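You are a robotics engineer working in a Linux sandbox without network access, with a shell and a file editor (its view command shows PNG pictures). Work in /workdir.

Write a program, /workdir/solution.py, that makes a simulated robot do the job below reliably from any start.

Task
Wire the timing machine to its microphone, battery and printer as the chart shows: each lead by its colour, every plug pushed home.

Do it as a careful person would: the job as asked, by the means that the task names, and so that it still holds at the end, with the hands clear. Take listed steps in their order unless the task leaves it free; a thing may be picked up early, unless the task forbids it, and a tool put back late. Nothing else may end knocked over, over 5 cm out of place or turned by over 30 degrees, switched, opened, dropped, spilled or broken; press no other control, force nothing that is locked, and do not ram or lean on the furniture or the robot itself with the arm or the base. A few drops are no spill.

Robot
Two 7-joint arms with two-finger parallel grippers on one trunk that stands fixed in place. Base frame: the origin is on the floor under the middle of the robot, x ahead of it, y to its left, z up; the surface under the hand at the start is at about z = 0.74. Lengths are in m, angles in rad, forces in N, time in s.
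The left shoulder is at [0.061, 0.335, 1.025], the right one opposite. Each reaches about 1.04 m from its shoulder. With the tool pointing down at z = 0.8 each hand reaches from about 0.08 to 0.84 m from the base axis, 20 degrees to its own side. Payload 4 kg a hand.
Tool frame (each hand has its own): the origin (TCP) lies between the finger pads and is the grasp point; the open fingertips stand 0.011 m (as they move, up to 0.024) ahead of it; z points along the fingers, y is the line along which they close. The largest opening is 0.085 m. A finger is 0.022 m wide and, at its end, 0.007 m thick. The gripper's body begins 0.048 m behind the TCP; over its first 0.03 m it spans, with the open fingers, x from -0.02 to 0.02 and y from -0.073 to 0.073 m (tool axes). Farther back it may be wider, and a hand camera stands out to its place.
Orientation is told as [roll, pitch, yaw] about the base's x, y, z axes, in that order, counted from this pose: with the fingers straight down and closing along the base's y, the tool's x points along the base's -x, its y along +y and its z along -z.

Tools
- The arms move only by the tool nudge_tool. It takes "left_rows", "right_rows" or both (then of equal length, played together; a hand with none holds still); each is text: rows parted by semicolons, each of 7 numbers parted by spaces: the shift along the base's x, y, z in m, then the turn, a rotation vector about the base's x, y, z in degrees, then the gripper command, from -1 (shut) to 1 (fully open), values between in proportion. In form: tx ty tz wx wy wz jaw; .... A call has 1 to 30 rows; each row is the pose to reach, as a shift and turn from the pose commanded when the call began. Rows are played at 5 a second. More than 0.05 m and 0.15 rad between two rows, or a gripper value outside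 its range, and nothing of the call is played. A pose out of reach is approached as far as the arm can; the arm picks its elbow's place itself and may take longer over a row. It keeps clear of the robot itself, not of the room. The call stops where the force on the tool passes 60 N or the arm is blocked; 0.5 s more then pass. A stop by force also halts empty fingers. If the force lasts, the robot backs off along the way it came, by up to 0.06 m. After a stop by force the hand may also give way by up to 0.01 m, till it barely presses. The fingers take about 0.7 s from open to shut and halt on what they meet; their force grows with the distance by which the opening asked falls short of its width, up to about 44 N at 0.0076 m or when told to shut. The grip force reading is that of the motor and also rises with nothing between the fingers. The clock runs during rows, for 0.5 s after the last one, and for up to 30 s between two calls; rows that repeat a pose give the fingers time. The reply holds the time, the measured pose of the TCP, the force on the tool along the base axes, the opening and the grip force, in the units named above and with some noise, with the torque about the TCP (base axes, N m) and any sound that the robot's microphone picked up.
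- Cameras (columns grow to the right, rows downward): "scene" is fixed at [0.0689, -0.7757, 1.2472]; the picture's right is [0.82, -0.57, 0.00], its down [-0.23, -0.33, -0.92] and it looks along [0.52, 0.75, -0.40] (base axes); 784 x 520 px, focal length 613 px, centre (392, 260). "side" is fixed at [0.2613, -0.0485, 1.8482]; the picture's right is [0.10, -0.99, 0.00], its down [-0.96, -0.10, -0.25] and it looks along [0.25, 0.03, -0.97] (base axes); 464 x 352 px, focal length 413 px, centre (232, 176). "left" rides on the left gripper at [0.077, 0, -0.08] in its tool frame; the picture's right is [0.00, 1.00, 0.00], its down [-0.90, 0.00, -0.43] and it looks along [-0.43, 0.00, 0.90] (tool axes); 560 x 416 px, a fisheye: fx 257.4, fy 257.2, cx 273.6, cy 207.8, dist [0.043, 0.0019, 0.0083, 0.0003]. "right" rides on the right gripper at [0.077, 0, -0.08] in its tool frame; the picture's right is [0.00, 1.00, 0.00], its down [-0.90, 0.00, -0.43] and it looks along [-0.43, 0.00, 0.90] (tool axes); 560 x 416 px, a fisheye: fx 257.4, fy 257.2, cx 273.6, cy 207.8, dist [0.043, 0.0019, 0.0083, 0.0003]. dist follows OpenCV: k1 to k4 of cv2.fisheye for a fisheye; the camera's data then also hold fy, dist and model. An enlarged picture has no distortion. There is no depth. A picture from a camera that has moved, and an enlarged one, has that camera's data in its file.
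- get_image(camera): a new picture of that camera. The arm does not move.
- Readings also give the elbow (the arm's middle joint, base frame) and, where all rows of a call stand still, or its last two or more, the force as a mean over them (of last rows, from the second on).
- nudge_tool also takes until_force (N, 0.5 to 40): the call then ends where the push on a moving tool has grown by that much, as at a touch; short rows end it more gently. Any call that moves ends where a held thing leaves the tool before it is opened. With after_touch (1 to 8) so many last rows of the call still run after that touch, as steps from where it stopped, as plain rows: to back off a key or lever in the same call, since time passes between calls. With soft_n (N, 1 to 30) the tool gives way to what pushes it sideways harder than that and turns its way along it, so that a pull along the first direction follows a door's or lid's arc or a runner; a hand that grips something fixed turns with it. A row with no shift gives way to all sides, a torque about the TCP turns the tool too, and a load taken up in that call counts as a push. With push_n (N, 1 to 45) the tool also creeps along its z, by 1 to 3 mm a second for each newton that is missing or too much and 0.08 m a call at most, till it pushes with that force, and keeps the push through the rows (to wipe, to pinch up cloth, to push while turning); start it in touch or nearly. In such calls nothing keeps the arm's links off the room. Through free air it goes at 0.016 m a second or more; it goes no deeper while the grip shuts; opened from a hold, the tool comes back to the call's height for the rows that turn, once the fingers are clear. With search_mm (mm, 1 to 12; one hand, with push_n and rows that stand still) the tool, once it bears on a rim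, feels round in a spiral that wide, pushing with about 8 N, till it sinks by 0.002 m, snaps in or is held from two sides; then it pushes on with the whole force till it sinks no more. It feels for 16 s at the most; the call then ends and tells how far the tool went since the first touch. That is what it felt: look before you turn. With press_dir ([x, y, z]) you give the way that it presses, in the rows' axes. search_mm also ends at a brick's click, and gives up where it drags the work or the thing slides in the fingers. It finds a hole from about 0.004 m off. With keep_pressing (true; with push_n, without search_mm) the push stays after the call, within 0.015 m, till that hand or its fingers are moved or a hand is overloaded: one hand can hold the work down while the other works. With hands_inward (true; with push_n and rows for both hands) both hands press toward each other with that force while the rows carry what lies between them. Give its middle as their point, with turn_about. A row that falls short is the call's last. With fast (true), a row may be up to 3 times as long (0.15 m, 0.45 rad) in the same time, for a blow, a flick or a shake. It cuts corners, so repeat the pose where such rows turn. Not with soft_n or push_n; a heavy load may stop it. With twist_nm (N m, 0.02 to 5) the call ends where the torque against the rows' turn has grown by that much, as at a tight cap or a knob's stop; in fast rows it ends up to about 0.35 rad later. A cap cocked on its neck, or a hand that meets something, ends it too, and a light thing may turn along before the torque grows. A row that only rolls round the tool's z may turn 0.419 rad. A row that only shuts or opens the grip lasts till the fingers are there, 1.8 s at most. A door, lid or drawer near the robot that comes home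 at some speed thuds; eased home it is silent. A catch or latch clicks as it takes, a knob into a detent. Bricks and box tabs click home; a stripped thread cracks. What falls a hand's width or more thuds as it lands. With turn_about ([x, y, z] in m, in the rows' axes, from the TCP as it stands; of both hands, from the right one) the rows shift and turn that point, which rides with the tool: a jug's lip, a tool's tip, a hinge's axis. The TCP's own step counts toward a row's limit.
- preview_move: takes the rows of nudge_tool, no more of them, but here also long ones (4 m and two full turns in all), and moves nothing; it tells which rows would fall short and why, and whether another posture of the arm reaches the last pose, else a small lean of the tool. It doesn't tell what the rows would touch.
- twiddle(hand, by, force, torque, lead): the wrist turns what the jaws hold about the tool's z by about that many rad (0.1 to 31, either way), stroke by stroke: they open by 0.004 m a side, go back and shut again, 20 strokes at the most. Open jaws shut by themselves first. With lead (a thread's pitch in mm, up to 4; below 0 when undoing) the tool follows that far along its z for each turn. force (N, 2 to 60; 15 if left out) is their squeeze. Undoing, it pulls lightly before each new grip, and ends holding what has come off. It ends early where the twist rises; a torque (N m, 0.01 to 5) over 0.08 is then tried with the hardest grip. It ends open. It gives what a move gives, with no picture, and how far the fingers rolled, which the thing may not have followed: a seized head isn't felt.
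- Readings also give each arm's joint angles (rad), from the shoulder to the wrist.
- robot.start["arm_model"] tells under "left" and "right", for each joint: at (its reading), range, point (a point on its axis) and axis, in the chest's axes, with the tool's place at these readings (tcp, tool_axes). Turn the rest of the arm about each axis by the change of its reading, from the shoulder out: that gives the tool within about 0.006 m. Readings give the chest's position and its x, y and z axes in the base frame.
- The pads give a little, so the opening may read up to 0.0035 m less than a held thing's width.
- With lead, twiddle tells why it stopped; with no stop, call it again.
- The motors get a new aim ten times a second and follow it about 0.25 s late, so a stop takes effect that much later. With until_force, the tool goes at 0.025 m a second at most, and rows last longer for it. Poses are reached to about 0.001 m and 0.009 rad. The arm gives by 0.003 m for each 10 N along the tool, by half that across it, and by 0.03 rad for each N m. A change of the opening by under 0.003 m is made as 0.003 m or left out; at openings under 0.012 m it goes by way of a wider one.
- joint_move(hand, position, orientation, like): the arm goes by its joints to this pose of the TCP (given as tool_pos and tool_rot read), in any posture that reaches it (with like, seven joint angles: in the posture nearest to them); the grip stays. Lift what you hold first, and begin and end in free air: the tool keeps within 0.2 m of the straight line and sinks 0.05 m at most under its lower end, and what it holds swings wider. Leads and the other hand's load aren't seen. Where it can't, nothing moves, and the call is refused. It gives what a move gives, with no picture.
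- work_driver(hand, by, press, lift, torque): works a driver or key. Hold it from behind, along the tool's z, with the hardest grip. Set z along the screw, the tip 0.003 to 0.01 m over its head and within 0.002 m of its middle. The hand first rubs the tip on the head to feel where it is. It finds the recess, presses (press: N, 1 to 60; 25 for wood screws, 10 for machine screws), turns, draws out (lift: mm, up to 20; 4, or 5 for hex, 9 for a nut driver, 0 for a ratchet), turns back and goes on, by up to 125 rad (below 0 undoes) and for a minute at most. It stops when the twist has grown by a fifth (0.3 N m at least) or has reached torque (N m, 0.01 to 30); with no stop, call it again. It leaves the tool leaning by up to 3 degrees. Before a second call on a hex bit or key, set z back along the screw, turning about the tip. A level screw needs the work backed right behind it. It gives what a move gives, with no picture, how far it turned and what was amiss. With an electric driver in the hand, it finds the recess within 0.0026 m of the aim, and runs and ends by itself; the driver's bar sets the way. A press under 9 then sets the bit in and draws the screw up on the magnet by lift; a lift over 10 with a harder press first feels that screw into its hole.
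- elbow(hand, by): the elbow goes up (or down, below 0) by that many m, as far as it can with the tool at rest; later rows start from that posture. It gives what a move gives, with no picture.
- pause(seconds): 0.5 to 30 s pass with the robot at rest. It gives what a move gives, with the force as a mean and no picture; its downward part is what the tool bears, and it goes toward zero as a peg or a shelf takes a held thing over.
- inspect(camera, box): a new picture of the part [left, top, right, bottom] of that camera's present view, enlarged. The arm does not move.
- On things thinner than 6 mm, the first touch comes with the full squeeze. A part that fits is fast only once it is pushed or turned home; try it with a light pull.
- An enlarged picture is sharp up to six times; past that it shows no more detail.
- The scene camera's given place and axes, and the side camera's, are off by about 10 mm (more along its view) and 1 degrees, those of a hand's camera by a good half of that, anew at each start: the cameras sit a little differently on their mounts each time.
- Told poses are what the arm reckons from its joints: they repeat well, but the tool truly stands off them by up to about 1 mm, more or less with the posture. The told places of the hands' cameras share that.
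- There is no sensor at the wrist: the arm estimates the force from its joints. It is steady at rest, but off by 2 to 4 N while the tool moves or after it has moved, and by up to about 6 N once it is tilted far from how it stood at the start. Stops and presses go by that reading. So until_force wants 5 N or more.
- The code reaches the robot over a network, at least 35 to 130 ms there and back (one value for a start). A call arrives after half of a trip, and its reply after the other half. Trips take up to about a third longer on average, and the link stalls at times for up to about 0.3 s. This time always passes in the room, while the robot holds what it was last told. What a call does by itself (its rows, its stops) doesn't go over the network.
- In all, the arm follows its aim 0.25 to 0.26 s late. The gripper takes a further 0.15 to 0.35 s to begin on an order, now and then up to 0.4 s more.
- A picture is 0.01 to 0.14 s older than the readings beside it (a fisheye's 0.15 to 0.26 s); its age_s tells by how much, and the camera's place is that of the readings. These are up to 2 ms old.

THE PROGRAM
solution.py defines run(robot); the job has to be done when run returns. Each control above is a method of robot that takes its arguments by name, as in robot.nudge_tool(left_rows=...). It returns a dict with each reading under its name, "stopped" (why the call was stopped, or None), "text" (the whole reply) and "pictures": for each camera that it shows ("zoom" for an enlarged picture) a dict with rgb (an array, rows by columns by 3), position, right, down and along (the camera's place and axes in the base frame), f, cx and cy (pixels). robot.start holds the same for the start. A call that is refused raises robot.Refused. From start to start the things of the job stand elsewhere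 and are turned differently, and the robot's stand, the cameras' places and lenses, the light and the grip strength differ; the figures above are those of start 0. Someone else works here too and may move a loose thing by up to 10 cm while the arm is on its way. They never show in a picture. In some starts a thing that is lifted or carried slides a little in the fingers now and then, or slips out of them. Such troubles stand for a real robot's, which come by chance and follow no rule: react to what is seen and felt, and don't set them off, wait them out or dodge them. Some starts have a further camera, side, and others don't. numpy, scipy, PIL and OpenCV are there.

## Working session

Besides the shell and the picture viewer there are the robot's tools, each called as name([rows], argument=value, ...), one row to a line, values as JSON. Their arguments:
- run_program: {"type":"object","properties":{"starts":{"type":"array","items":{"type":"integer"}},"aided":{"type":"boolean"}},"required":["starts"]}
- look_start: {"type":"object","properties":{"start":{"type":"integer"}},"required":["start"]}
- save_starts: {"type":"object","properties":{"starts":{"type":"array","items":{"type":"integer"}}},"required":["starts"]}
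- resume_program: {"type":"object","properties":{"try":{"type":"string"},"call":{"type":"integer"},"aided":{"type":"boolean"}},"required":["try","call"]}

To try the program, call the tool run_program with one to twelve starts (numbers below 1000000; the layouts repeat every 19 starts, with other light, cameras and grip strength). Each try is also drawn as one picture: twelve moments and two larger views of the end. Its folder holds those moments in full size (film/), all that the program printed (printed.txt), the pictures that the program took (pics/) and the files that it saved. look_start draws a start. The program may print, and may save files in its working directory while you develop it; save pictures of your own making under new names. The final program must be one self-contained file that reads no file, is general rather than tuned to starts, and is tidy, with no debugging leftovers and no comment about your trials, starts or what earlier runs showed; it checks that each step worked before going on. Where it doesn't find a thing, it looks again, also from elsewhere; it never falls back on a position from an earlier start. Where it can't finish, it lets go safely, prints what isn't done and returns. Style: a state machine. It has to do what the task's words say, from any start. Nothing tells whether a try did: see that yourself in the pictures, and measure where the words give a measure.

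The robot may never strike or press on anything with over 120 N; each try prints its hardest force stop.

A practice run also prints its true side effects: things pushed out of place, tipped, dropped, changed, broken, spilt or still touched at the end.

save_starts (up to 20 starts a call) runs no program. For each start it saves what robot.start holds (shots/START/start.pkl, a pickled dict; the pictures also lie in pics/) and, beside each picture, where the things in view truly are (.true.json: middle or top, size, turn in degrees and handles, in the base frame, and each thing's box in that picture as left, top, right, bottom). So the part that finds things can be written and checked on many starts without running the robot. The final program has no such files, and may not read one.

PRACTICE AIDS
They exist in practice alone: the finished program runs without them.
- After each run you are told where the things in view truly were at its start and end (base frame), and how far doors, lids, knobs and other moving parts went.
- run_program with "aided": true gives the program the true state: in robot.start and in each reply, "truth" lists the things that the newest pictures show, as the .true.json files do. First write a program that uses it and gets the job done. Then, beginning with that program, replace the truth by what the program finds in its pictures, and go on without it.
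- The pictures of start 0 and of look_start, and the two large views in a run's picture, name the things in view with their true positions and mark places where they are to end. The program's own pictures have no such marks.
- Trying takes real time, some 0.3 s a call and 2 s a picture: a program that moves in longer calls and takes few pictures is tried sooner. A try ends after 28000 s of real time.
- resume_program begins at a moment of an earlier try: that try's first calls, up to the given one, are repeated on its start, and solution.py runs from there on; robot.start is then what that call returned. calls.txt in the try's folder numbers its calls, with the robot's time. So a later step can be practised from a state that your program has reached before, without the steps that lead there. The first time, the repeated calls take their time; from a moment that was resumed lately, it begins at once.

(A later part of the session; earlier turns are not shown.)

```bash
cd /workdir && cat src/a_core.py src/e_bench.py
```

```text
"""Wire the timing machine to its microphone, battery and printer.

The hand cameras find each device by its printed front and each plug by its colour and outline. One hand takes
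a plug by its body, sights it against its socket and pushes it home while the other holds the device down.
Every plug is looked at after the push and once more at the end. The state machine is the class Wiring.
"""
from dataclasses import dataclass
from enum import Enum, auto
from itertools import product

import cv2
import numpy as np
from scipy.optimize import least_squares
from scipy.spatial.transform import Rotation

TABLE = 0.74
UP = np.array([0.0, 0.0, 1.0])
FINGERS_DOWN = np.diag([-1.0, 1.0, -1.0])
CAMERA_PLACE = np.array([0.077, 0.0, -0.08])
CAMERA_AXES = np.array([[0.0, 1.0, 0.0], [-0.9026, 0.0, -0.4305], [-0.4305, 0.0, 0.9026]])


def heading(yaw):
    return np.array([np.cos(yaw), np.sin(yaw), 0.0])


def leftward(yaw):
    return np.array([-np.sin(yaw), np.cos(yaw), 0.0])


def wrap(angle):
    return (angle + np.pi) % (2 * np.pi) - np.pi


def turned(yaw, rise=0.0, roll=0.0):
    """Axes (ahead, left, up) as columns, after a roll, a rise of the nose and a yaw."""
    return Rotation.from_euler("xyz", [roll, -rise, yaw]).as_matrix()


def tool_axes(yaw, tilt=0.0, roll=0.0):
    """Tool axes with the fingers swung forward from the vertical by tilt."""
    return turned(yaw, tilt, roll) @ FINGERS_DOWN


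def fingertip_reach(tilt):
    """How far the shut fingertips stand ahead of the tool point, and how far below it."""
    return (0.024 * np.sin(tilt) + 0.011 * np.cos(tilt), 0.024 * np.cos(tilt) + 0.011 * abs(np.sin(tilt)))


def raised(pose, by):
    return pose[0] + by * UP, pose[1]


class View:
    """A picture of a hand camera, placed by the tool's pose and the camera's mount error."""

    def __init__(self, picture, tcp, axes, mount):
        self.picture, self.rgb = picture, picture["rgb"]
        self.tcp, self.axes = tcp, axes
        self.remount(mount)

    def remount(self, mount):
        self.eye = self.tcp + self.axes @ (CAMERA_PLACE + mount[:3] @ CAMERA_AXES)
        self.frame = Rotation.from_rotvec(mount[3:]).as_matrix().T @ CAMERA_AXES @ self.axes.T
        return self

    def project(self, points):
        p = self.picture
        c = (np.asarray(points) - self.eye) @ self.frame.T
        if p.get("model") == "fisheye":
            r = np.maximum(np.hypot(c[..., 0], c[..., 1]), 1e-9)
            t = np.arctan2(r, c[..., 2])
            scale = t * np.polyval([*p["dist"][::-1], 1.0], t * t) / r
        else:
            scale = 1.0 / np.maximum(c[..., 2], 1e-6)
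        return np.stack([p["f"] * scale * c[..., 0] + p["cx"],
                         p.get("fy", p["f"]) * scale * c[..., 1] + p["cy"]], -1)

    def footprint(self, point):
        """The size of a pixel at a point."""
        return (point - self.eye) @ self.frame[2] / self.picture["f"]

    def holds(self, pixels, margin=0):
        rows, columns = self.rgb.shape[:2]
        return np.all((pixels >= margin) & (pixels <= [columns - 1 - margin, rows - 1 - margin]), -1)

    def sample(self, points, image=None):
        """The picture's values at a two-dimensional grid of points."""
        return lookup(self.rgb if image is None else image, self.project(points))


def lookup(image, pixels):
    pixels = np.clip(pixels, -1e4, 1e4).astype(np.float32)
    return cv2.remap(image, pixels[..., 0], pixels[..., 1], cv2.INTER_LINEAR, borderMode=cv2.BORDER_REPLICATE)


# ---------------------------------------------------------------- the bench

MICROPHONE, MACHINE = "microphone", "timing machine"
GRIP_TILTS = np.radians([20, 27, 34, 15])
SIGHTING_GAP = 0.020
# Where to look for the devices from: y, then x, height over the table, yaw and tilt in degrees.
LOOKOUTS = [(0.12, 0.42, 0.21, 0, 30), (0.30, 0.44, 0.21, 0, 25), (-0.20, 0.42, 0.21, 0, 30),
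            (0.10, 0.35, 0.19, 0, 20), (0.20, 0.36, 0.19, 25, 15), (-0.10, 0.35, 0.19, -15, 20),
            (-0.36, 0.46, 0.21, 0, 25), (0.20, 0.54, 0.20, 10, 30), (-0.20, 0.54, 0.20, 0, 30),
            (0.46, 0.46, 0.21, -10, 25), (-0.02, 0.46, 0.20, 20, 30)]
# Views that tell a camera's mount: distance from the front, then bearing, tilt and roll in degrees.
CALIBRATION_VIEWS = [(0.21, 0, 20, 0), (0.21, 25, 20, -18), (0.22, 25, 22, 20), (0.16, 0, 2, 0),
                     (0.22, -25, 22, -20), (0.21, -25, 20, 18), (0.18, 0, 36, 0), (0.28, 0, 24, 0)]
LOCATING_VIEWS = [(0.19, 0, 20, 0), (0.17, 20, 18, 0), (0.17, -20, 18, 0), (0.19, 30, 28, 15), (0.19, -30, 28, -15)]


@dataclass
class Sighting:
    """A loose plug as last seen."""
    pose: np.ndarray
    score: float
    free: bool
    under: set = frozenset()


@dataclass
class Stance:
    """A way of holding a plug at its socket, with the poses in which the other hand can hold the device."""
    cost: float
    hand: Hand
    tilt: float
    roll: float
    room: float
    braces: list


def touching(device, place, axes):
    """The tool position at which the lowest part of the shut fingertips rests on a place of a device's top."""
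    across, depth, height = place
    corners = np.array([(x, y, 0.024) for x in (-0.011, 0.011) for y in (-0.007, 0.007)]) @ np.swapaxes(axes, -1, -2)
    lowest = corners[..., 2].min(-1, keepdims=True)
    weights = np.exp((lowest - corners[..., 2]) / 0.002)[..., None]
    tip = np.concatenate([((weights * corners).sum(-2) / weights.sum(-2))[..., :2], lowest], -1)
    return device.point(across, height) + depth * heading(device.pose[2]) - tip


def above(tcp):
    return np.array([*tcp[:2], max(tcp[2] + 0.035, CLEAR_HEIGHT)])


class Bench:
    """What the robot knows of the devices and leads, and its ways of finding out."""

    def __init__(self, robot):
        readings = dict(robot.start)
        self.hands = [Hand(robot, name, readings) for name in ("left", "right")]
        self.devices = make_devices()
        self.leads = make_leads()
        self.plugged = {lead: set() for lead in self.leads}
        self.loose = {lead: [] for lead in self.leads}
        self.known_stances = {}

    def open_ends(self, lead):
        return [end for end in (0, 1) if end not in self.plugged[lead]]

    def note_plugged(self, lead, end, plugged):
        name, label = lead.sockets[end]
        for group, member in ((self.plugged[lead], end), (self.devices[name].taken, label)):
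            (group.add if plugged else group.discard)(member)

    def seat(self, lead, end):
        """The pose of a plug that is home in one of its lead's sockets."""
        name, label = lead.sockets[end]
        return np.array([*self.devices[name].socket(label), self.devices[name].pose[2], 0.0])

    def clearance(self, pose, opening, but=None):
        """How near the hand at a pose comes to a device."""
        return self.distance(pose[0] + hand_outline(opening) @ pose[1].T, but).min()

    def is_open(self, pose, opening):
        """Whether the hand can come down to a pose, clear of the devices and of the plugs that stand out of them."""
        plugs = [backed(self.seat(lead, end), by)[:3] - drop * UP for lead in self.leads for end in self.plugged[lead]
                 for by, drop in product((0.01, 0.035), (0.0, 0.02, 0.04))]
        gaps = hand_distance(np.reshape(plugs, (-1, 3)), *pose)
        return self.clearance(pose, opening) > 0.004 and np.all(gaps > 0.007)

    def distance(self, points, but=None):
        return np.min([device.distance(points) for device in self.devices.values() if device is not but], 0)

    def other(self, hand):
        return self.hands[hand is self.hands[0]]

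    def take(self, hand):
        """Clear the table for one hand."""
        self.other(hand).park()
        return hand

    def approach(self, lead, end, tilt, roll):
        """The tool poses of bringing a plug down before its socket and pushing it home."""
        seat = self.seat(lead, end)
        before = backed(seat, lead.tip_length + SIGHTING_GAP)
        return [raised(lead.grip(before, tilt, roll), 0.03), lead.grip(before, tilt, roll),
                lead.grip(backed(seat, 0.015), tilt, roll), lead.grip(seat, tilt, roll)]

    def postures(self, lead, end):
        """How the hands can hold a plug at its socket: (cost, hand, tilt, roll, room from the other devices)."""
        device, postures = self.devices[lead.sockets[end][0]], []
        for tilt in GRIP_TILTS:
            for roll in np.radians([0, 14, -14, 26, -26] if lead.round else [0]):
                poses = self.approach(lead, end, tilt, roll)
                room = min(self.clearance(pose, lead.opening, device) for pose in poses)
                for hand in self.hands if room > 0.003 else ():
                    slack = hand.slack(*poses)
                    cost = (3 * abs(tilt - GRIP_TILTS[0]) + 3 * abs(roll)
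                            - 200 * min(room, 0.012) - 20 * min(slack, 0.04))
                    postures += [(cost, hand, tilt, roll, room)] * bool(slack > 0)
        return sorted(postures, key=lambda posture: posture[0])

    def stances(self, lead, end):
        """The ways of working at a socket, the best first; only those with the device held, if there are any."""
        poses = np.array([device.pose for device in self.devices.values()])
        known = self.known_stances.get((lead, end))
        if known is None or np.any(abs(known[0] - poses) > [0.004, 0.004, 0.05, 1.0]):
            stances = {}
            for cost, hand, tilt, roll, room in self.postures(lead, end):
                if not getattr(stances.get((hand, tilt)), "braces", None):
                    effort, braces = self.braces(self.other(hand), lead, end, self.approach(lead, end, tilt, roll)[1:])
                    if braces or (hand, tilt) not in stances:
                        stances[hand, tilt] = Stance(cost + effort, hand, tilt, roll, room, braces)
            usable = [stance for stance in stances.values() if stance.braces] or stances.values()
            known = self.known_stances[lead, end] = poses, sorted(usable, key=lambda stance: stance.cost)
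        return known[1]

    def braces(self, hand, lead, end, taken):
        """Where a hand can press on a device's top, behind a socket and clear of the other hand's poses.

        Returns the cost of the best way, and a list of (across, depth and height of the place, tool axes).
        """
        name, label = lead.sockets[end]
        device, outline = self.devices[name], hand_outline(0.0)
        upper, line = outline[outline[:, 2] < 0.0], device.offsets[label]

        def room(tcp, axes):
            points = tcp[:, None] + upper @ axes.transpose(0, 2, 1)
            behind = device.depth + 0.05 - (points - device.point(0.0, 0.0)) @ heading(device.pose[2])
            return np.min([self.distance(points), behind, *(hand_distance(points, *pose) for pose in taken)], 0).min(1)

        angles = np.radians(np.reshape(np.meshgrid(np.arange(-20, 80, 14), np.arange(8, 61, 8.5),
                                                   np.arange(0, 360, 45)), (3, -1)).T)
        straight = np.arctan2(*(device.point(0.0, 0.0) - hand.shoulder)[1::-1])
        leaning = (Rotation.from_euler("ZYZ", angles * [-hand.side, -1, 1] + [straight, 0, 0]).as_matrix()
                   @ FINGERS_DOWN)
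        turn = Rotation.from_matrix(leaning @ FINGERS_DOWN.T).magnitude()
        options = []
        for place in {(np.clip(line - hand.side * aside, low, high), depth, height)
                      for low, high, depth, height in BARE_STRIPS[name] for aside in (0.0, 0.03)}:
            tcp = touching(device, place, leaning)
            slack = hand.slack((tcp, leaning))
            near = np.flatnonzero(slack > 0)
            gap = room(tcp[near], leaning[near])
            costs = (1.2 * angles[near, 1] + 0.3 * turn[near] + 20 * abs(place[0] - line) + 0.5 * (place[2] == 0.114)
                     - 80 * np.minimum(gap, 0.028) - 12 * np.minimum(slack[near], 0.05))
            options += [(cost, place, leaning[i]) for cost, i in zip(costs[gap > 0.010], near[gap > 0.010])]
        shares, braces = np.linspace(0, 1, 12)[:, None], []
        for cost, place, axes in sorted(options, key=lambda option: option[0])[:100]:
            tcp = touching(device, place, axes)
            back = Rotation.from_matrix(FINGERS_DOWN @ axes.T).as_rotvec()
            path = np.vstack([above(tcp) + shares * (goal - above(tcp)) for goal in (hand.berth, tcp)])
            turns = Rotation.from_rotvec(np.vstack([shares * back, 0 * shares * back])).as_matrix() @ axes
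            if len(braces) < 12 and room(path, turns).min() > 0.010:
                braces.append((cost, place, axes))
        return braces[0][0] if braces else 0.0, [brace[1:] for brace in braces]

    def is_handy(self, device, room, held=True):
        """Whether a hand gets to each open socket of a device with that much room, and the other can hold it."""
        ends = [(lead, end) for lead in self.leads for end in self.open_ends(lead)
                if lead.sockets[end][0] == device.name]
        return (all(any(posture[-1] >= room for posture in self.postures(*key)) for key in ends) and
                (not held or all(any(s.room >= room and s.braces for s in self.stances(*key)) for key in ends)))

    def roomy_pose(self, device, home):
        """The nearest pose of a device, not far from its home, at which it is handy; None if there is none."""
        def centre(pose):
            return pose[:2] + device.depth / 2 * heading(pose[2])[:2]

        start = device.pose
        moves = product(np.arange(-0.04, 0.001, 0.01), np.arange(0.0, 0.041, 0.01), np.radians(np.arange(-24, 1, 6)))
        goals = [np.array([*(centre(home) + move[:2] - device.depth / 2 * heading(home[2] + move[2])[:2]),
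                           home[2] + move[2], 0.0]) for move in moves if np.hypot(*move[:2]) < 0.041]
        goals.sort(key=lambda goal: np.linalg.norm(centre(goal) - centre(start)) + 0.12 * abs(goal[2] - start[2]))
        try:
            for (room, held), device.pose in product(((0.013, True), (0.007, True), (0.007, False)), goals):
                right_side = np.linspace(*device.corners()[4:6], 12)
                if self.distance(right_side, device).min() > 0.010 and self.is_handy(device, room, held):
                    return device.pose
        finally:
            device.pose = start
        return None

    def hand_for(self, y):
        """The hand to look at a place with: the one at work if it gets there, else the nearer."""
        for hand in self.hands:
            if not hand.parked and hand.side * y > -0.06:
                return self.take(hand)
        return self.take(self.hands[0 if y > 0 else 1])

    def find_devices(self, names):
        """Look along the bench until these devices are placed. Returns whether all are."""
        for name in names:
            self.devices[name].pose = None
        for y, x, height, yaw, tilt in LOOKOUTS:
            missing = [self.devices[name] for name in names if self.devices[name].pose is None]
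            if not missing:
                break
            hand, yaw = self.hand_for(y), np.radians(yaw)
            hand.travel(np.array([x, y, TABLE + height]), tool_axes(yaw, np.radians(tilt)), opening=FULL_OPENING)
            ahead = hand.tcp * [1, 1, 0] + TABLE * UP
            view = hand.look([ahead + 0.15 * heading(yaw) + u * leftward(yaw) for u in (-0.2, 0.2)]
                             + [ahead + 0.5 * heading(yaw) + 0.07 * UP, ahead + 0.02 * heading(yaw)])
            for device in missing:
                likeness, pose = device.search(view)
                dbg('search', y, device.name, round(likeness, 2), pose)  #DBG
                if likeness > 0.62 and not any(other.pose is not None and np.hypot(*(other.pose - pose)[:2]) < 0.07
                                               for other in self.devices.values()):
                    device.pose = pose * [1, 1, 1, 0]
        return all(self.devices[name].pose is not None for name in names)

    def facing(self, hand, device, distance, bearing, tilt, roll):
        """A tool pose from which the camera sees a device's front."""
        yaw = device.pose[2] + np.radians(bearing)
        axes = tool_axes(yaw, np.radians(tilt), np.radians(roll))
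        tcp = hand.below(device.point(0.0, 0.0) - distance * heading(yaw), axes)
        return np.array([*tcp[:2], CLEAR_HEIGHT + 0.0005 * abs(roll)]), axes

    def look_at(self, hand, device):
        half = device.half + 0.02
        return hand.look(device.point(np.array([-half, half, -half, half]), np.array([-0.01, -0.01, 0.08, 0.08])))

    def calibrate(self, hand):
        """Learn where a hand's camera sits, and the mat's tint in it. Returns whether that worked."""
        device, sightings = self.devices[MACHINE], []
        self.take(hand)
        for stance in CALIBRATION_VIEWS:
            pose = self.facing(hand, device, *stance)
            if not hand.reaches(pose):
                dbg('skip', stance)  #DBG
                continue
            hand.travel(*pose, opening=FULL_OPENING)
            view = self.look_at(hand, device)
            found = device.follow(view, device.pose, (0.014, 0.004, 0.002), 0.004)
            if found is None or device.likeness(view, found[0]) < 0.45:
                likeness, pose = device.search(view)
                found = device.follow(view, pose, (0.003,), 0.004) if likeness > 0.55 else None
            if found is None:
                dbg('unseen', stance)  #DBG
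                continue
            if hand.mat_tint is None:
                strip = device.point(np.linspace(-0.08, 0.08, 50), np.zeros(50), found[0])
                strip = strip - np.multiply.outer(np.linspace(0.025, 0.06, 20), heading(found[0][2]))[:, None]
                hand.mat_tint = np.median(tint_of(view.sample(strip)).reshape(-1, 2), 0)
            sightings.append((view, found[1]))
            misfit = hand.calibrate(device, sightings)
            dbg(len(found[1]), hand.mount * 1000, round(misfit, 2), device.pose)  #DBG
        if len(sightings) < 4 or misfit > 1.5:
            return False
        hand.lift += device.pose[3]
        device.pose[3] = 0.0
        return True

    def locate(self, hand, device):
        """Measure a device's pose with one hand, looking further if it has moved. Returns whether it was found."""
        last = device.pose
        for lookout in range(2):
            stands = [self.facing(hand, device, *stance) for stance in LOCATING_VIEWS]
            for stand in sorted(stands, key=lambda pose: -min(hand.slack(pose), 0.0))[:3]:
                self.take(hand).travel(*stand, opening=FULL_OPENING)
                pose = device.find_again(self.look_at(hand, device))
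                if pose is not None:
                    dbg('locate', device.name, 0, pose, (pose - device.pose) * 1000)  #DBG
                    device.pose = pose * [1, 1, 1, 0]
                    return True
                dbg('NOT LOCATED', device.name)  #DBG
            if lookout or not self.find_devices([device.name]):
                break
        device.pose = last
        return False

    def examine(self, hand, lead, end):
        """How a plug sits in its socket, seen from where the device was located; None if it isn't there."""
        seat = self.seat(lead, end)
        corners = [(s, t, 0.0) for s in (-0.04 - lead.tip_length, 0.01) for t in (-0.02, 0.02)]
        view = hand.look(placed(np.array(corners), seat))
        leeway = np.array([0.003, 0.0005, 0.0002, 0.04, 0.03])
        plug, share = max((lead.fit(view, backed(seat, gap), leeway) for gap in np.arange(0, lead.tip_length, 0.003)),
                          key=lambda fit: fit[1])
        dbg('examine', lead.colour, end, (plug - seat)[:3] @ turned(seat[3]) * 1000, (plug - seat)[3:], share, fit=(view, lead, plug, False))  #DBG
        return plug if share > 0.6 else None

    def look_down(self, hand, place, height):
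        """Hold a hand's camera over a place, as nearly as the arm allows."""
        stands = []
        for tilt, roll, ahead in ((0, 0, 0.0), (-10, 0, 0.0), (0, 15, 0.0), (0, 0, 0.04), (10, 15, 0.0), (0, 30, 0.0),
                                  (-15, 0, 0.04), (15, 30, 0.0), (-20, 0, 0.08)):
            axes = tool_axes(0.0, np.radians(tilt), -hand.side * np.radians(roll))
            stands.append((hand.below(np.array([place[0] + ahead, place[1], TABLE + height]), axes), axes))
        self.take(hand).travel(*max(stands, key=lambda stand: min(hand.slack(stand), 0.005)))

    def survey(self, hand, middle, half):
        """Make a plan of the table round a point from where a hand stands, and note the plugs in it."""
        view = hand.look([(middle[0] + i * half, middle[1] + j * half, TABLE)
                          for i, j in ((1, 0), (-1, 0), (0, 1), (0, -1))])
        solids = [device.corners() for device in self.devices.values()]
        solids += [placed(np.vstack([lead.body, lead.sleeve]), self.seat(lead, end))
                   for lead in self.leads for end in self.plugged[lead]]
        plan = Plan(view, middle, half, hand.mat_tint, self.leads, solids)
        for lead in self.leads:
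            fresh = [Sighting(pose, score, plan.is_free(lead, pose), plan.overlying(lead, pose))
                     for score, pose in plan.plugs[lead.colour] if plan.shows(pose)]
            stale = [old for old in self.loose[lead]
                     if not plan.shows(old.pose) and not any(overlap(old.pose, new.pose) for new in fresh)]
            self.loose[lead] = sorted(fresh + stale, key=lambda plug: -plug.score)[:len(self.open_ends(lead))]
        dbg('survey', hand.name, middle[:2], [(lead.colour, s.pose[[0, 1, 3]].round(3).tolist(), round(s.score, 2), bool(s.free), sorted(s.under)) for lead in self.leads for s in self.loose[lead]], plan=plan)  #DBG
        return plan
```

```bash
cd /workdir && cat src/b_front.py
```

```text
# ---------------------------------------------------------------- the devices

SOCKET_HEIGHT = 0.040
LABEL_HEIGHT, TITLE_HEIGHT = 0.0571, 0.0139
LABEL_WIDTHS = {"SIGNAL": 0.0363, "TURN": 0.0271, "12 V": 0.0197, "DATA": 0.0259,
                "OUT 1": 0.0289, "OUT 2": 0.0289}
LETTER_WIDTHS = {" ": 28, "I": 28, "1": 56, "2": 56, "L": 61, "T": 61, "E": 67, "P": 67, "S": 67, "V": 67,
                 "Y": 67, "G": 78, "O": 78, "M": 83}
HOLES = {"SIGNAL": (0.0073,), "TURN": (0.0128, 0.0088), "DATA": (0.0128, 0.0053)}
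BARREL_HOLE = (0.0063,)
HOLE_GREY, RIM_GREY, RIM_WIDTH = 34, 108, 0.0006
GRAIN = 0.0001
# The solid blocks of each device: from and to which depth, half width and height.
BLOCKS = {"microphone": [(0.0, 0.112, 0.056, 0.070), (0.034, 0.078, 0.036, 0.106), (0.038, 0.074, 0.028, 0.114)],
          "timing machine": [(0.0, 0.110, 0.102, 0.142)],
          "battery": [(0.0, 0.120, 0.056, 0.070)],
          "printer": [(0.0, 0.120, 0.056, 0.076), (0.055, 0.112, 0.040, 0.094)]}
# Bare strips of each top that can be pressed on: from and to where across, depth and height.
BARE_STRIPS = {"microphone": [(-0.042, 0.042, 0.018, 0.070), (-0.042, 0.042, 0.096, 0.070),
                              (-0.024, -0.024, 0.057, 0.114), (0.024, 0.024, 0.057, 0.114)],
               "timing machine": [(-0.080, 0.080, 0.045, 0.142), (-0.080, 0.080, 0.075, 0.142)],
               "battery": [(-0.036, 0.036, 0.045, 0.070), (-0.036, 0.036, 0.085, 0.070)],
               "printer": [(-0.024, 0.024, 0.078, 0.094)]}


class Device:
    """A box with sockets in its front. Its pose is x, y, yaw and lift of the front's middle."""

    def __init__(self, name, title, labels, pitch, face_grey, ink_grey):
        self.name, self.blocks = name, np.array(BLOCKS[name])
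        _, self.depth, half_width, self.height = self.blocks.max(0)
        self.width = 2 * half_width
        self.offsets = {label: (i - (len(labels) - 1) / 2) * pitch for i, label in enumerate(labels)}
        self.pose = None
        self.taken = set()
        self.marks = []
        self.half = half_width - 0.005
        self.drawing = np.full((round(0.066 / GRAIN), round(2 * self.half / GRAIN)), face_grey, np.float32)
        self.holes = np.zeros_like(self.drawing)
        for label, across in self.offsets.items():
            self._draw_socket(label, across)
            self._draw_word(label, across, LABEL_HEIGHT, LABEL_WIDTHS[label], 0.0071, ink_grey)
        self._draw_word(title[0], 0.0, TITLE_HEIGHT, *title[1:], ink_grey)

    def _draw_socket(self, label, across):
        rows, columns = np.indices(self.drawing.shape)
        du = (columns + 0.5) * GRAIN - self.half - across
        dz = 0.070 - (rows + 0.5) * GRAIN - SOCKET_HEIGHT
        hole = HOLES.get(label, BARREL_HOLE)
        if len(hole) == 1:
            outside = np.hypot(du, dz) - hole[0] / 2
        else:
            outside = np.maximum(abs(du) - hole[0] / 2, abs(dz) - hole[1] / 2)
        self.drawing[outside < RIM_WIDTH] = RIM_GREY
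        self.drawing[outside < 0] = HOLE_GREY
        self.holes[outside < 0] = 1.0
        self.marks.append((label, across, SOCKET_HEIGHT, hole[0] / 2 + 0.003, hole[-1] / 2 + 0.003))

    def _draw_word(self, text, across, height, width, letter_height, grey):
        letters = []
        for letter in text:
            sheet = np.zeros((160, 160), np.uint8)
            cv2.putText(sheet, letter, (20, 120), cv2.FONT_HERSHEY_SIMPLEX, 3.0, 255, 12, cv2.LINE_AA)
            left, top, wide, high = cv2.boundingRect(sheet)
            margin = 0 if letter in "ATVY" else 6
            glyph = sheet[top:top + high, left:left + wide] if wide else sheet
            glyph = cv2.resize(glyph, (LETTER_WIDTHS.get(letter, 72) - 2 * margin, 70))
            letters.append(np.pad(glyph, ((0, 0), (margin, margin))))
        sheet = np.hstack(letters)
        left, _, wide, _ = cv2.boundingRect(sheet)
        columns, rows = round(width / GRAIN), round(letter_height / GRAIN)
        ink = cv2.resize(sheet[:, left:left + wide], (columns, rows)) / 255.0
        left = round((across + self.half) / GRAIN - columns / 2)
        top = round((0.070 - height) / GRAIN - rows / 2)
        patch = self.drawing[top:top + rows, left:left + columns]
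        patch += (grey - patch) * ink
        self.marks.append((None, across, height, width / 2 + 0.0015, letter_height / 2 + 0.003))

    def expected(self, across, height, blur, holes=False):
        """The front's grey values on a grid, or only its holes."""
        small = cv2.resize(self.holes if holes else self.drawing, None, fx=0.5, fy=0.5, interpolation=cv2.INTER_AREA)
        small = cv2.GaussianBlur(small, (0, 0), blur / (2 * GRAIN))
        pixels = np.stack([across + self.half, 0.070 - height], -1) / (2 * GRAIN) - 0.5
        return lookup(small, np.clip(pixels, 0, np.array(small.shape[::-1]) - 1))

    def point(self, across, height, pose=None):
        x, y, yaw, lift = self.pose if pose is None else pose
        return (np.array([x, y, TABLE + lift]) - np.multiply.outer(across, leftward(yaw))
                + np.multiply.outer(height, UP))

    def socket(self, label):
        return self.point(self.offsets[label], SOCKET_HEIGHT)

    def corners(self):
        ahead = heading(self.pose[2]) * self.depth
        return np.array([self.point(u * self.width / 2, z * self.height) + d * ahead
                         for u in (-1, 1) for z in (0, 1) for d in (0, 1)])

    def distance(self, points):
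        """How far points are from the device (zero inside it)."""
        local = (points - self.point(0.0, 0.0)) @ turned(self.pose[2])
        return np.min([np.linalg.norm(local - np.clip(local, [near, -half, 0.0], [far, half, height]), axis=-1)
                       for near, far, half, height in self.blocks], 0)

    def uncovered(self, across, height):
        """Which places of the front are not behind a plug or its cable."""
        bare = np.ones(across.shape, bool)
        for label in self.taken:
            bare &= (height > 0.052) | (height > 0.030) & (abs(across - self.offsets[label]) > 0.022)
        return bare

    def has_colour(self, rgb):
        red, _, blue = np.log(np.maximum(rgb, 1.0))
        warmth = red - blue
        return {"microphone": warmth > -0.1, "battery": warmth < -0.4}.get(self.name, abs(warmth) < 0.6)

    def search(self, view):
        """The best match of the whole front anywhere in a view: (likeness, pose)."""
        step, slack = 0.0015, 5
        grey = cv2.GaussianBlur(cv2.cvtColor(view.rgb, cv2.COLOR_RGB2GRAY).astype(np.float32), (0, 0), 0.7)
        grey[[0, -1]] = grey[:, [0, -1]] = np.median(grey)
        across = np.arange(-self.half, self.half, step)
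        heights = np.arange(0.066, 0.006, -step)
        grid = np.meshgrid(across, heights)
        bare, pattern = self.uncovered(*grid).astype(np.float32), detail(self.expected(*grid, 0.0011), 9)
        pattern = (pattern - np.average(pattern, weights=bare)).astype(np.float32) * bare
        u, z = np.meshgrid(np.arange(-0.42, 0.42, step), 0.066 - step * np.arange(-slack, len(heights) + slack))
        spread = np.dstack(np.meshgrid(np.arange(u.shape[1] - 4) / 4, np.arange(u.shape[0] - 2) / 2))
        matches = []
        for yaw in np.arange(-0.8, 0.8, 0.016 / self.width):
            for distance in np.arange(0.08, 0.66, 0.012):
                pose = (*(view.eye + distance * heading(yaw))[:2], yaw, 0.0)
                pixels = view.project(self.point(u[::2, ::4], z[::2, ::4], pose)).astype(np.float32)
                strip = detail(lookup(grey, lookup(pixels, spread)), 9)
                energy = cv2.matchTemplate(strip ** 2, bare, cv2.TM_CCORR) + 0.001 * bare.sum()
                scores = cv2.matchTemplate(strip, pattern, cv2.TM_CCORR) / energy ** 0.5
                _, score, _, (column, row) = cv2.minMaxLoc(scores)
                ray = self.point(u[0, column] + self.half, SOCKET_HEIGHT + (slack - row) * step, pose) - view.eye
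                middle = view.eye + ray * (TABLE + SOCKET_HEIGHT - view.eye[2]) / ray[2]
                matches.append((score, np.array([*middle[:2], yaw, 0.0])))
        best, tried = (0.0, None), []
        for score, pose in sorted(matches, key=lambda match: -match[0])[:200]:
            if len(tried) == 12 or any(np.hypot(*(pose - other)[:2]) < 0.02 and abs(pose - other)[2] < 0.1
                                       for other in tried):
                continue
            tried.append(pose)
            found = self.follow(view, pose, leeway=0.004)
            if found is not None and self.likeness(view, found[0]) > best[0]:
                best = (self.likeness(view, found[0]), found[0])
        return best

    def find_again(self, view):
        """The front's pose in a view, sought near where it stood and then anywhere; None if it doesn't show."""
        for ahead, aside in product((0.0, 0.015, -0.015, 0.03, -0.03, 0.045, 0.06), (0.0, 0.025, -0.025)):
            guess = self.pose + [*(turned(self.pose[2]) @ [ahead, aside, 0.0]), 0.0]
            found = self.follow(view, guess, (0.015, 0.004, 0.0015))
            if found is not None and self.likeness(view, found[0]) > 0.6:
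                return found[0]
        likeness, pose = self.search(view)
        found = self.follow(view, pose, (0.004, 0.0015)) if likeness > 0.65 else None
        return None if found is None else found[0]

    def likeness(self, view, pose):
        """How well the whole front at a pose agrees with a view, up to 1."""
        step = 0.0005
        u, z = np.meshgrid(np.arange(-self.half, self.half, step), np.arange(0.066, 0.006, -step))
        face = view.sample(self.point(u, z, pose))
        if not self.has_colour(np.median(face.reshape(-1, 3), 0)):
            return 0.0
        grey = cv2.GaussianBlur(cv2.cvtColor(face, cv2.COLOR_RGB2GRAY).astype(np.float32), (0, 0), 0.0012 / step)
        bare = self.uncovered(u, z)
        seen, expected = (detail(np.where(bare, image, np.median(image[bare])), 91)[bare][None]
                          for image in (grey, self.expected(u, z, 0.0013)))
        return float(cv2.matchTemplate(seen, expected, cv2.TM_CCOEFF_NORMED)[0, 0])

    def spot(self, view, pose, mark, reach):
        """Where on the front a view shows a mark, as a point, or None if it doesn't."""
        label, across, height, half_width, half_height = mark
        step = 0.00025
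        extra, wide, high = round(reach / step), round(half_width / step), round(half_height / step)
        u, z = np.meshgrid(across + step * np.arange(-wide - extra, wide + extra + 1),
                           height - step * np.arange(-high - extra, high + extra + 1))
        inner = np.s_[extra:-extra, extra:-extra]
        blur = 0.0002 if label else 0.0008
        spread = np.hypot(blur, 0.8 * view.footprint(self.point(across, height, pose)))
        pattern = self.expected(u[inner], z[inner], spread)
        seen = cv2.cvtColor(view.sample(self.point(u, z, pose)), cv2.COLOR_RGB2GRAY).astype(np.float32)
        seen = cv2.GaussianBlur(seen, (0, 0), blur / step)
        scores = cv2.matchTemplate(seen, pattern, cv2.TM_CCOEFF_NORMED)
        if label:
            # Light may fall into a hole, so its brightness is left free.
            inside = self.expected(u[inner], z[inner], spread, holes=True)
            inside -= np.float32(np.polyfit(pattern.ravel(), inside.ravel(), 1)[0]) * pattern
            scores = np.where(scores > 0, np.hypot(scores, cv2.matchTemplate(seen, inside, cv2.TM_CCOEFF_NORMED)), 0)
        _, score, _, (column, row) = cv2.minMaxLoc(scores)
        self.score = score  #DBG
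        if score < 0.72 or not 0 < min(row, column) <= max(row, column) < 2 * extra:
            return None
        du = column - extra + vertex(*scores[row, column - 1:column + 2])
        dz = row - extra + vertex(*scores[row - 1:row + 2, column])
        return self.point(across + du * step, height - dz * step, pose)

    def sight(self, view, pose, reach):
        """The marks that a view shows near a pose: rows of across, height, column, row, is a socket."""
        spots = [(mark, self.spot(view, pose, mark, reach)) for mark in self.marks if mark[0] not in self.taken]
        return np.array([(*mark[1:3], *view.project(point), mark[0] is not None)
                         for mark, point in spots if point is not None]).reshape(-1, 5)

    def socket_in(self, view, label):
        """A socket's middle as a view through the fingers shows it, or None."""
        _, across, height, half_width, half_height = next(mark for mark in self.marks if mark[0] == label)
        point = self.spot(view, self.pose, (label, across, height, half_width - 0.0016, half_height - 0.0016), 0.004)
        if point is None:
            return None
        ray = point - view.eye
        return view.eye + ray * ((self.socket(label) - view.eye) @ ray) / (ray @ ray)

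    def misfit(self, view, seen, pose):
        """How far the marks seen lie from where a pose puts them, in units of their accuracy."""
        points = self.point(seen[:, 0], seen[:, 1], pose)
        metres = np.linalg.norm(points - view.eye, axis=1) / view.picture["f"]
        accuracy = np.where(seen[:, 4:] > 0, [0.00012, 0.00012], [0.0006, 0.0003])
        return ((view.project(points) - seen[:, 2:4]) * metres[:, None] / accuracy).ravel()

    def follow(self, view, pose, reaches=(0.008, 0.003), leeway=0.0002):
        """Refine a pose on a view. Returns the pose and the marks seen, or None if too few show."""
        for reach in reaches:
            seen = self.sight(view, pose, reach)
            if len(seen) < 2 or np.ptp(seen[:, 0]) < 0.02:
                return None
            pose = least_squares(lambda p: np.append(self.misfit(view, seen, p), p[3] / leeway), pose,
                                 loss="soft_l1", x_scale=[0.001, 0.001, 0.02, 0.001]).x
        return pose, seen


def detail(grey, window):
    """A grey picture without its shading and long level edges, and with strong contrasts held down."""
    logs = np.log(grey + 10.0)
    return np.tanh((logs - cv2.blur(logs, (window, 1))) / 0.25)


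def vertex(before, at, after):
    """Where the parabola through three equally spaced values peaks, from the middle one."""
    return 0.5 * (before - after) / min(before - 2 * at + after, -1e-9)


def make_devices():
    devices = [
        Device("microphone", ("MICROPHONE", 0.0672, 0.0071), ("SIGNAL", "TURN"), 0.052, 62, 135),
        Device("timing machine", ("TIMING MACHINE", 0.0930, 0.0082), ("SIGNAL", "TURN", "12 V", "DATA"),
               0.050, 135, 30),
        Device("battery", ("BATTERY 12 V", 0.0772, 0.0082), ("OUT 1", "OUT 2"), 0.052, 61, 150),
        Device("printer", ("PRINTER", 0.0492, 0.0082), ("DATA", "12 V"), 0.052, 82, 30)]
    return {device.name: device for device in devices}
```

```bash
cd /workdir && cat src/c_plug.py; ls runs | tail -30
```

```text
# ---------------------------------------------------------------- the leads

BODY_LENGTH, SLEEVE_LENGTH = 0.028, 0.010
CABLE_OPENING = 0.014
WOOD_TINT = (-52, 10, 0.45, 1.2)


def ring(along, width, height, corner):
    """Points round a cross-section with rounded corners, in a plug's axes."""
    angles = np.radians(np.arange(0, 360, 90)[:, None] + np.linspace(0, 90, 5))
    signs = np.sign(np.stack([np.cos(angles), np.sin(angles)], -1).sum(1, keepdims=True))
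    points = signs * [width / 2 - corner, height / 2 - corner] + corner * np.stack([np.cos(angles), np.sin(angles)], -1)
    return np.insert(points.reshape(-1, 2), 0, along, axis=1)


class Lead:
    """A cable with a like plug at each end.

    A plug's pose is x, y, z of its shoulder (where the metal tip leaves the body), yaw and rise.
    """

    def __init__(self, colour, sockets, body, tip, tint, contrast):
        self.colour, self.sockets = colour, sockets
        self.width, self.height = body[0], body[-1]
        self.tip_length = tip[0]
        self.tint, self.contrast = tint, np.array(contrast, np.float32)
        self.round = len(body) == 1
        if self.round:
            sections = ((0.0, 0.0014), (-0.0007, 0.0), (0.001 - BODY_LENGTH, 0.0), (-BODY_LENGTH, 0.002))
            self.body = np.vstack([ring(s, *(body[0] - less) * np.array([1, 1, 0.5])) for s, less in sections])
            self.grip_width = self.thickness = body[0] * np.cos(np.pi / 8)
        else:
            corner = 0.0019
            self.body = np.vstack([
                ring(end + way * corner * (1 - np.cos(a)), *(np.array(body) - 2 * corner * (1 - np.sin(a))),
                     corner * np.sin(a))
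                for end, way in ((0.0, -1), (-BODY_LENGTH, 1)) for a in np.radians([10, 45, 90])])
            self.grip_width, self.thickness = body
        self.sleeve = np.vstack([ring(-BODY_LENGTH, 0.0076, 0.0076, 0.0038),
                                 ring(-BODY_LENGTH - SLEEVE_LENGTH, 0.0056, 0.0056, 0.0028)])
        self.tip = np.vstack([ring(s, tip[1], tip[-1], tip[-1] / 2) for s in (0.0, tip[0])])
        self.opening = self.width + 0.008

    def shows(self, tint, brightness):
        """Which pixels have this lead's colour, from their tint and brightness against the mat."""
        match = has_hue(tint, *self.tint)
        return match & (brightness > 0.18) if self.colour == "white" else match

    def grip(self, plug, tilt, roll=0.0, above=0.0):
        """The tool pose that holds a plug by its body, with the fingertips short of its shoulder and underside."""
        ahead, below = fingertip_reach(tilt)
        frame = turned(plug[3], plug[4], roll)
        tcp = plug[:3] + frame @ [-ahead - 0.0035, 0.0, below + 0.0012 - self.thickness / 2 + above]
        return tcp, frame @ tool_axes(0.0, tilt)

    def rim(self, view, pose):
        """Points along the body's outline in a view (in the plug's axes), and their outward directions."""
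        pixels = view.project(placed(self.body, pose))
        order = cv2.convexHull(pixels.astype(np.float32), clockwise=False, returnPoints=False).ravel()
        order = np.append(order, order[0])
        steps = np.diff(pixels[order], axis=0)
        run = np.append(0, np.cumsum(np.linalg.norm(steps, axis=1)))
        marks = np.arange(0, run[-1], 0.0006 / view.footprint(pose[:3]))
        side = np.searchsorted(run, marks, "right") - 1
        points = np.stack([np.interp(marks, run, self.body[order, i]) for i in range(3)], -1)
        normals = steps[side][:, ::-1] * [1, -1] / np.linalg.norm(steps[side], axis=1, keepdims=True)
        sleeve = cv2.convexHull(view.project(placed(self.sleeve, pose)).astype(np.float32))
        clear = [cv2.pointPolygonTest(sleeve, (float(u), float(v)), True) * view.footprint(pose[:3]) < -0.0007
                 for u, v in view.project(placed(points, pose))]
        return points[clear], normals[clear]

    def edges(self, view, pose, reach, held):
        """Outline points, outward directions and the pixels of the edges found near them."""
        points, normals = self.rim(view, pose)
        if held:
            bare = (points[:, 0] < 0.002 - BODY_LENGTH) | (abs(points[:, 1]) < self.grip_width / 2 - 0.0015)
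            points, normals = points[bare], normals[bare]
        step = 0.0001 / view.footprint(pose[:3])
        offsets = np.arange(-round(reach / 0.0001) - 8, round(reach / 0.0001) + 9) * step
        pixels = view.project(placed(points, pose))
        logs = np.log(view.rgb + np.float32(100))
        profiles = sum(lookup(logs, (pixels + side * step * normals[:, ::-1] * [1, -1])[:, None]
                              + offsets[:, None] * normals[:, None]) for side in (-2, 0, 2)) / 3
        slopes = -np.gradient(cv2.GaussianBlur(profiles, (17, 1), 2.0), axis=1)[:, 8:-8]
        falls = np.linalg.norm(np.maximum(slopes @ self.contrast.reshape(-1, 3).T, 0.0), axis=-1)
        peaks = (falls * np.exp(-0.5 * np.linspace(-1, 1, falls.shape[1]) ** 2))[:, 1:-1].argmax(1) + 1
        sizes = falls[np.arange(len(peaks)), peaks]
        shifts = [peak + np.clip(vertex(*fall[peak - 1:peak + 2]), -1, 1) for fall, peak in zip(falls, peaks)]
        found = pixels + ((np.array(shifts) + 8) * step + offsets[0])[:, None] * normals
        good = (sizes > max(0.15 * np.percentile(sizes, 80), 0.003)) & view.holds(found, 3)
        return points[good], normals[good], found[good], len(points)

    def fit(self, view, prior, leeway, reaches=(0.003, 0.0015, 0.0007), held=False):
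        """Refine a plug's pose on its outline, within a leeway along its own axes.

        Returns the pose and the share of the outline that the view bears out.
        """
        pose = prior
        for reach in reaches:
            points, normals, found, count = self.edges(view, pose, reach, held)

            def gaps(p):
                return ((view.project(placed(points, p)) - found) * normals).sum(1) * view.footprint(prior[:3])

            def cost(p):
                scaled = gaps(p) / (reach / 3)
                change = np.append((p - prior)[:3] @ turned(prior[3]), (p - prior)[3:])
                return np.append(scaled / (1 + scaled ** 2) ** 0.4, change / leeway * (reaches[-1] / reach))

            pose = least_squares(cost, pose, x_scale=[0.001, 0.001, 0.001, 0.05, 0.05], max_nfev=20).x
        return pose, np.sum(abs(gaps(pose)) < 0.0004) / count


def placed(points, pose):
    """Points in a plug's axes, in the base frame."""
    return points @ turned(pose[3], pose[4]).T + pose[:3]


def make_leads():
    """The five leads, each with the two sockets that the chart gives it, the left one first."""
    machine = "timing machine"
    return [
        Lead("yellow", (("microphone", "SIGNAL"), (machine, "SIGNAL")), (0.014,), (0.030, 0.00635),
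             (-78, 9, 0.62, 3.0), (0.5, 0.5, -1.0)),
        Lead("blue", (("microphone", "TURN"), (machine, "TURN")), (0.015, 0.013), (0.013, 0.012, 0.008),
             (114, 18, 0.17, 3.0), (-0.3, -0.9, 1.0)),
        Lead("red", ((machine, "12 V"), ("battery", "OUT 1")), (0.012,), (0.010, 0.0055),
             (-8, 14, 0.5, 3.0), (1.0, -1.0, 0.0)),
        Lead("white", ((machine, "DATA"), ("printer", "DATA")), (0.016, 0.010), (0.009, 0.012, 0.0045),
             (-38, 25, 0.06, 0.36), ((1.0, 0.0, -1.0), (0.22, 0.22, 0.0))),
        Lead("green", (("battery", "OUT 2"), ("printer", "12 V")), (0.012,), (0.010, 0.0055),
             (-128, 12, 0.42, 3.0), (-0.5, 1.0, -0.5))]


def tint_of(rgb):
    """Red and blue against green, on a log scale."""
    logs = np.log(np.asarray(rgb, np.float32) + 4.0)
    return logs[..., [0, 2]] - logs[..., 1:2]


def has_hue(tint, hue, tolerance, least, most):
    """Which tints lie in a wedge, given by its angle and half width in degrees and its range of strength."""
    along, aside = tint @ heading(np.radians(hue))[:2], tint @ leftward(np.radians(hue))[:2]
    return (along > least) & (along < most) & (abs(aside) < 0.04 + along * np.tan(np.radians(tolerance)))


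def backed(pose, by):
    """A plug's pose, drawn back along its heading."""
    return pose - np.append(by * heading(pose[3]), [0.0, 0.0])


def middle_of(pose):
    return placed(np.array([-BODY_LENGTH / 2, 0.0, 0.0]), pose)


def patch(middle, yaw, along, across):
    """A grid of points a millimetre apart over two ranges from a point, ahead and to the left."""
    s, t = np.meshgrid(np.arange(along[0], along[1] + 1e-4, 0.001), np.arange(across[0], across[1] + 1e-4, 0.001))
    return middle + s[..., None] * heading(yaw) + t[..., None] * leftward(yaw)


class Plan:
    """A view from above, laid flat on the table in cells of a millimetre and sorted by colour."""

    CELL = 0.001
    LEVEL = TABLE + 0.005

    def __init__(self, view, middle, half, mat_tint, leads, solids):
        self.view, self.origin = view, np.array(middle[:2]) - half
        rows, columns = np.indices((round(2 * half / self.CELL),) * 2)
        self.points = np.dstack([self.origin[0] + self.CELL * rows, self.origin[1] + self.CELL * columns,
                                 np.full(rows.shape, self.LEVEL)])
        pixels = view.project(self.points)
        rgb = lookup(cv2.GaussianBlur(view.rgb, (0, 0), 0.6), pixels)
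        self.seen = view.holds(pixels, 2) & (rgb.max(-1) > 20) & ~self.behind(solids)
        self.seen[[0, -1]] = self.seen[:, [0, -1]] = False
        tint = tint_of(rgb)
        for _ in range(3):
            near = self.seen & (np.linalg.norm(tint - mat_tint, axis=-1) < 0.12)
            mat_tint = np.median(tint[near], 0) if near.sum() > 500 else mat_tint
        tint -= mat_tint
        light = np.log(rgb.mean(-1, dtype=np.float32) + 4.0)
        brightness = light - cv2.blur(cv2.morphologyEx(light, cv2.MORPH_OPEN, np.ones((25, 25))), (5, 5))
        self.colours = {lead.colour: self.seen & lead.shows(tint, brightness) for lead in leads}
        self.leads = np.any(list(self.colours.values()), 0)
        mat = self.seen & (np.linalg.norm(tint, axis=-1) < 0.12) & ~self.leads
        wood = self.seen & has_hue(tint, *WOOD_TINT)
        top = cv2.morphologyEx((mat | wood).astype(np.uint8), cv2.MORPH_OPEN, np.ones((7, 7)))
        self.table = cv2.morphologyEx(top, cv2.MORPH_CLOSE, np.ones((41, 41))) > 0
        self.plugs = {lead.colour: self.find_plugs(lead) for lead in leads}
        self.bulky = self.behind([placed(part, pose) for lead in leads for _, pose in self.plugs[lead.colour]
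                                  for part in (lead.body, lead.tip)])
        self.rgb, self.mat = rgb, mat  #DBG

    def cells(self, points):
        """Row and column where the camera's sight through each point meets the plan."""
        ray = np.asarray(points) - self.view.eye
        spots = self.view.eye + ray * ((self.LEVEL - self.view.eye[2]) / ray[..., 2:])
        return (spots[..., :2] - self.origin) / self.CELL

    def behind(self, solids):
        """The cells that convex things hide, each given by its corners."""
        mask = np.zeros(self.points.shape[:2], np.uint8)
        for corners in solids:
            cv2.fillConvexPoly(mask, cv2.convexHull(np.round(self.cells(corners)[:, ::-1]).astype(np.int32)), 1)
        return mask > 0

    def at(self, image, points):
        """A map's values at points."""
        cells = self.cells(points)
        return lookup(image.astype(np.float32), cells.reshape(1, -1, 2)[..., ::-1]).reshape(cells.shape[:-1])

    def shows(self, pose):
        """Whether a plug at this pose would be in full view."""
        return self.at(self.seen, patch(pose[:3], pose[3], (-0.045, 0.0), (-0.012, 0.012))).mean() > 0.97

    def find_plugs(self, lead):
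        """Where a lead's plugs seem to lie: (score, pose), the best first."""
        own = self.colours[lead.colour]
        others = cv2.dilate((self.leads & ~own).astype(np.uint8), np.ones((3, 3))) > 0
        evidence = np.where(own, 1.0, np.where(others | ~self.seen, 0.45, 0.0)).astype(np.float32)
        mass = cv2.blur(own.astype(np.float32), (11, 11)) * self.table
        along, across = np.meshgrid(np.arange(-0.052, 0.0161, 0.001), np.arange(-0.013, 0.0131, 0.001))
        body = (abs(along + BODY_LENGTH / 2) < BODY_LENGTH / 2) & (abs(across) < lead.width / 2 - 0.0005)
        tail = (along < -BODY_LENGTH) & (abs(across) < 0.0021)
        around = ((abs(across) > np.where(along < -BODY_LENGTH - 0.002, 0.005, lead.width / 2 + 0.0015))
                  | (along > (0.011 if lead.colour == "white" else 0.002)))
        ahead = around & (along > 0) & (abs(across) < 0.004)
        weights = (0.75 * body / body.sum() + 0.25 * tail / tail.sum()
                   - 0.8 * around / around.sum() - 0.1 * ahead / ahead.sum()).astype(np.float32)
        matches = []
        while mass.max() > 0.5 and len(matches) < 600:
            row, column = np.unravel_index(mass.argmax(), mass.shape)
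            cv2.circle(mass, (int(column), int(row)), 12, 0, -1)
            for yaw in np.radians(np.arange(-180, 180, 6)):
                grid = patch(self.points[row, column], yaw, (-0.052, 0.044), (-0.019, 0.019))
                _, score, _, (i, j) = cv2.minMaxLoc(cv2.matchTemplate(self.at(evidence, grid), weights, cv2.TM_CCORR))
                matches.append((score, np.array([*grid[j + 13, i + 52, :2], TABLE + lead.thickness / 2, yaw, 0.0])))
        plugs = []
        for score, pose in sorted(matches, key=lambda match: -match[0]):
            if score < 0.62:
                break
            if not any(overlap(pose, other) for _, other in plugs):
                plugs.append((score, pose))
        return plugs

    def has_room(self, lead, middle, yaw, opening, own):
        """Whether the open fingers can come down on both sides of a part of a lead, with nothing else between them."""
        foreign = cv2.dilate(self.behind([own]).astype(np.uint8), np.ones((5, 5))) == 0
        others = (self.leads & ~self.colours[lead.colour]).astype(np.uint8)
        tips = patch(middle, yaw, (-0.012, 0.012), (-opening / 2 - 0.008, opening / 2 + 0.008))
        links = patch(middle, yaw, (-0.012, 0.012), (-opening / 2 - 0.013, opening / 2 + 0.013))
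        return (self.at((self.leads | ~self.seen) & foreign, tips).sum() < 10
                and self.at(cv2.morphologyEx(others, cv2.MORPH_OPEN, np.ones((3, 3))), tips).sum() < 12
                and self.at(self.bulky & foreign, links).sum() < 10)

    def is_covered(self, lead, pose):
        """Whether another lead lies over a plug or crosses its tip."""
        others = self.leads & ~self.colours[lead.colour]
        body = patch(pose[:3], pose[3], (0.002 - BODY_LENGTH, -0.003), (0.002 - lead.width / 2, lead.width / 2 - 0.002))
        beside = [patch(pose[:3], pose[3], (0.0, lead.tip_length), sorted(side * np.array([0.0085, 0.011])))
                  for side in (-1, 1)]
        return (self.at(others | ~self.seen, body).sum() > 25
                or all(self.at(others, strip).sum() > 4 for strip in beside))

    def is_free(self, lead, pose):
        """Whether a plug can be taken by its body and lifted."""
        own = placed(np.vstack([lead.body, lead.sleeve, lead.tip]), pose)
        return self.has_room(lead, middle_of(pose), pose[3], lead.opening, own) and not self.is_covered(lead, pose)

    def holds_on(self, lead, pose, skip=0.012):
        """The places behind a plug where the fingers can take its cable alone: (point, yaw towards the plug)."""
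        path = self.trace(lead, pose)
        holds = []
        for i in range(round(skip / 0.004), len(path) - 3):
            point, ahead = path[i][0], path[i - 3][0] - path[i + 3][0]
            own = [spot + side * leftward(yaw) for spot, yaw in path[max(i - 4, 0):i + 5] for side in (-0.002, 0.002)]
            yaw = np.arctan2(ahead[1], ahead[0])
            if self.at(self.table, point[None])[0] > 0.5 and self.has_room(lead, point, yaw, CABLE_OPENING, own):
                holds.append((point, yaw))
        return holds

    def overlying(self, lead, pose):
        """The colours of the other leads that lie across the cable behind a plug."""
        points = [placed(np.array([-BODY_LENGTH, 0.0, 0.0]), pose), *(point for point, _ in self.trace(lead, pose))]
        line = np.vstack([points[0], *(np.linspace(a, b, 2 + round(np.linalg.norm(a - b) / self.CELL))
                                       for a, b in zip(points, points[1:]))])
        return {colour for colour, cells in self.colours.items()
                if colour != lead.colour and self.at(cells, line).sum() > 2}

    def trace(self, lead, pose):
        """The cable behind a plug: (point, yaw towards the plug) at every 4 mm where it is on top."""
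        own = cv2.GaussianBlur(self.colours[lead.colour].astype(np.float32), (0, 0), 1.2)
        cell = self.cells(placed(np.array([-BODY_LENGTH - SLEEVE_LENGTH, 0.0, 0.0]), pose))
        point, yaw = np.append(self.origin + self.CELL * cell, self.LEVEL), pose[3]
        path, missed = [], 0
        for _ in range(100):
            turns = yaw + np.radians(np.arange(-24, 25, 3))
            values = np.array([self.at(own, point - np.outer([0.004, 0.008, 0.012], heading(turn))).mean()
                               - 0.3 * abs(turn - yaw) for turn in turns])
            missed = 0 if values.max() > 0.3 else missed + 1
            yaw = yaw if missed else turns[values.argmax()]
            point = point - 0.004 * heading(yaw)
            if missed > 6:
                break
            if self.at(own, point[None])[0] > 0.5:
                path.append((point, yaw))
        return path


def overlap(pose, other):
    """Whether two plugs at these poses would take up the same place."""
    line = np.outer(np.linspace(-BODY_LENGTH, 0.0, 6), [1.0, 0.0, 0.0])
    return np.linalg.norm(placed(line, pose)[:, None, :2] - placed(line, other)[None, :, :2], axis=-1).min() < 0.008
029_start70
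029_start71
029_start72
029_start73
029_start74
029_start82
030_start75
030_start76
030_start77
030_start78
030_start79
030_start80
030_start81
030_start83
030_start84
030_start85
030_start86
030_start87
031_start88
031_start89
031_start90
031_start91
031_start92
031_start93
031_start94
031_start95
031_start96
031_start97
031_start98
031_start99
```

```bash
cd /workdir && ls runs/031_start98 && grep -n -i "free by\|relay gap\|== FREE\|thud" runs/031_start98/dbg.txt | head -20; sed -n 570,590p runs/031_start98/calls.txt | cut -c1-220
```

```text
calls.txt
dbg.txt
film
film.png
log.pkl
notes.pkl
pics
printed.txt
solution.py
404:569 == FREE yellow 1 left
406:570 free by left [0.438 0.258 0.746] -1.1722 0.0000 0.0220 0.0000
408:576 relay gap 0.013
570 950.7 s preview_move
571 953.3 s nudge_tool
572 954.9 s nudge_tool
573 956.1 s nudge_tool
574 959.1 s nudge_tool
575 961.1 s nudge_tool
576 962.7 s nudge_tool
577 964.1 s nudge_tool
578 967.2 s nudge_tool
579 969.8 s nudge_tool
580 973.2 s nudge_tool
581 975.2 s nudge_tool
582 982.4 s nudge_tool
583 984.0 s nudge_tool
584 986.8 s nudge_tool
585 988.4 s joint_move
586 992.6 s nudge_tool
587 992.7 s inspect
588 994.6 s nudge_tool
589 994.7 s inspect
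590 995.5 s inspect
```

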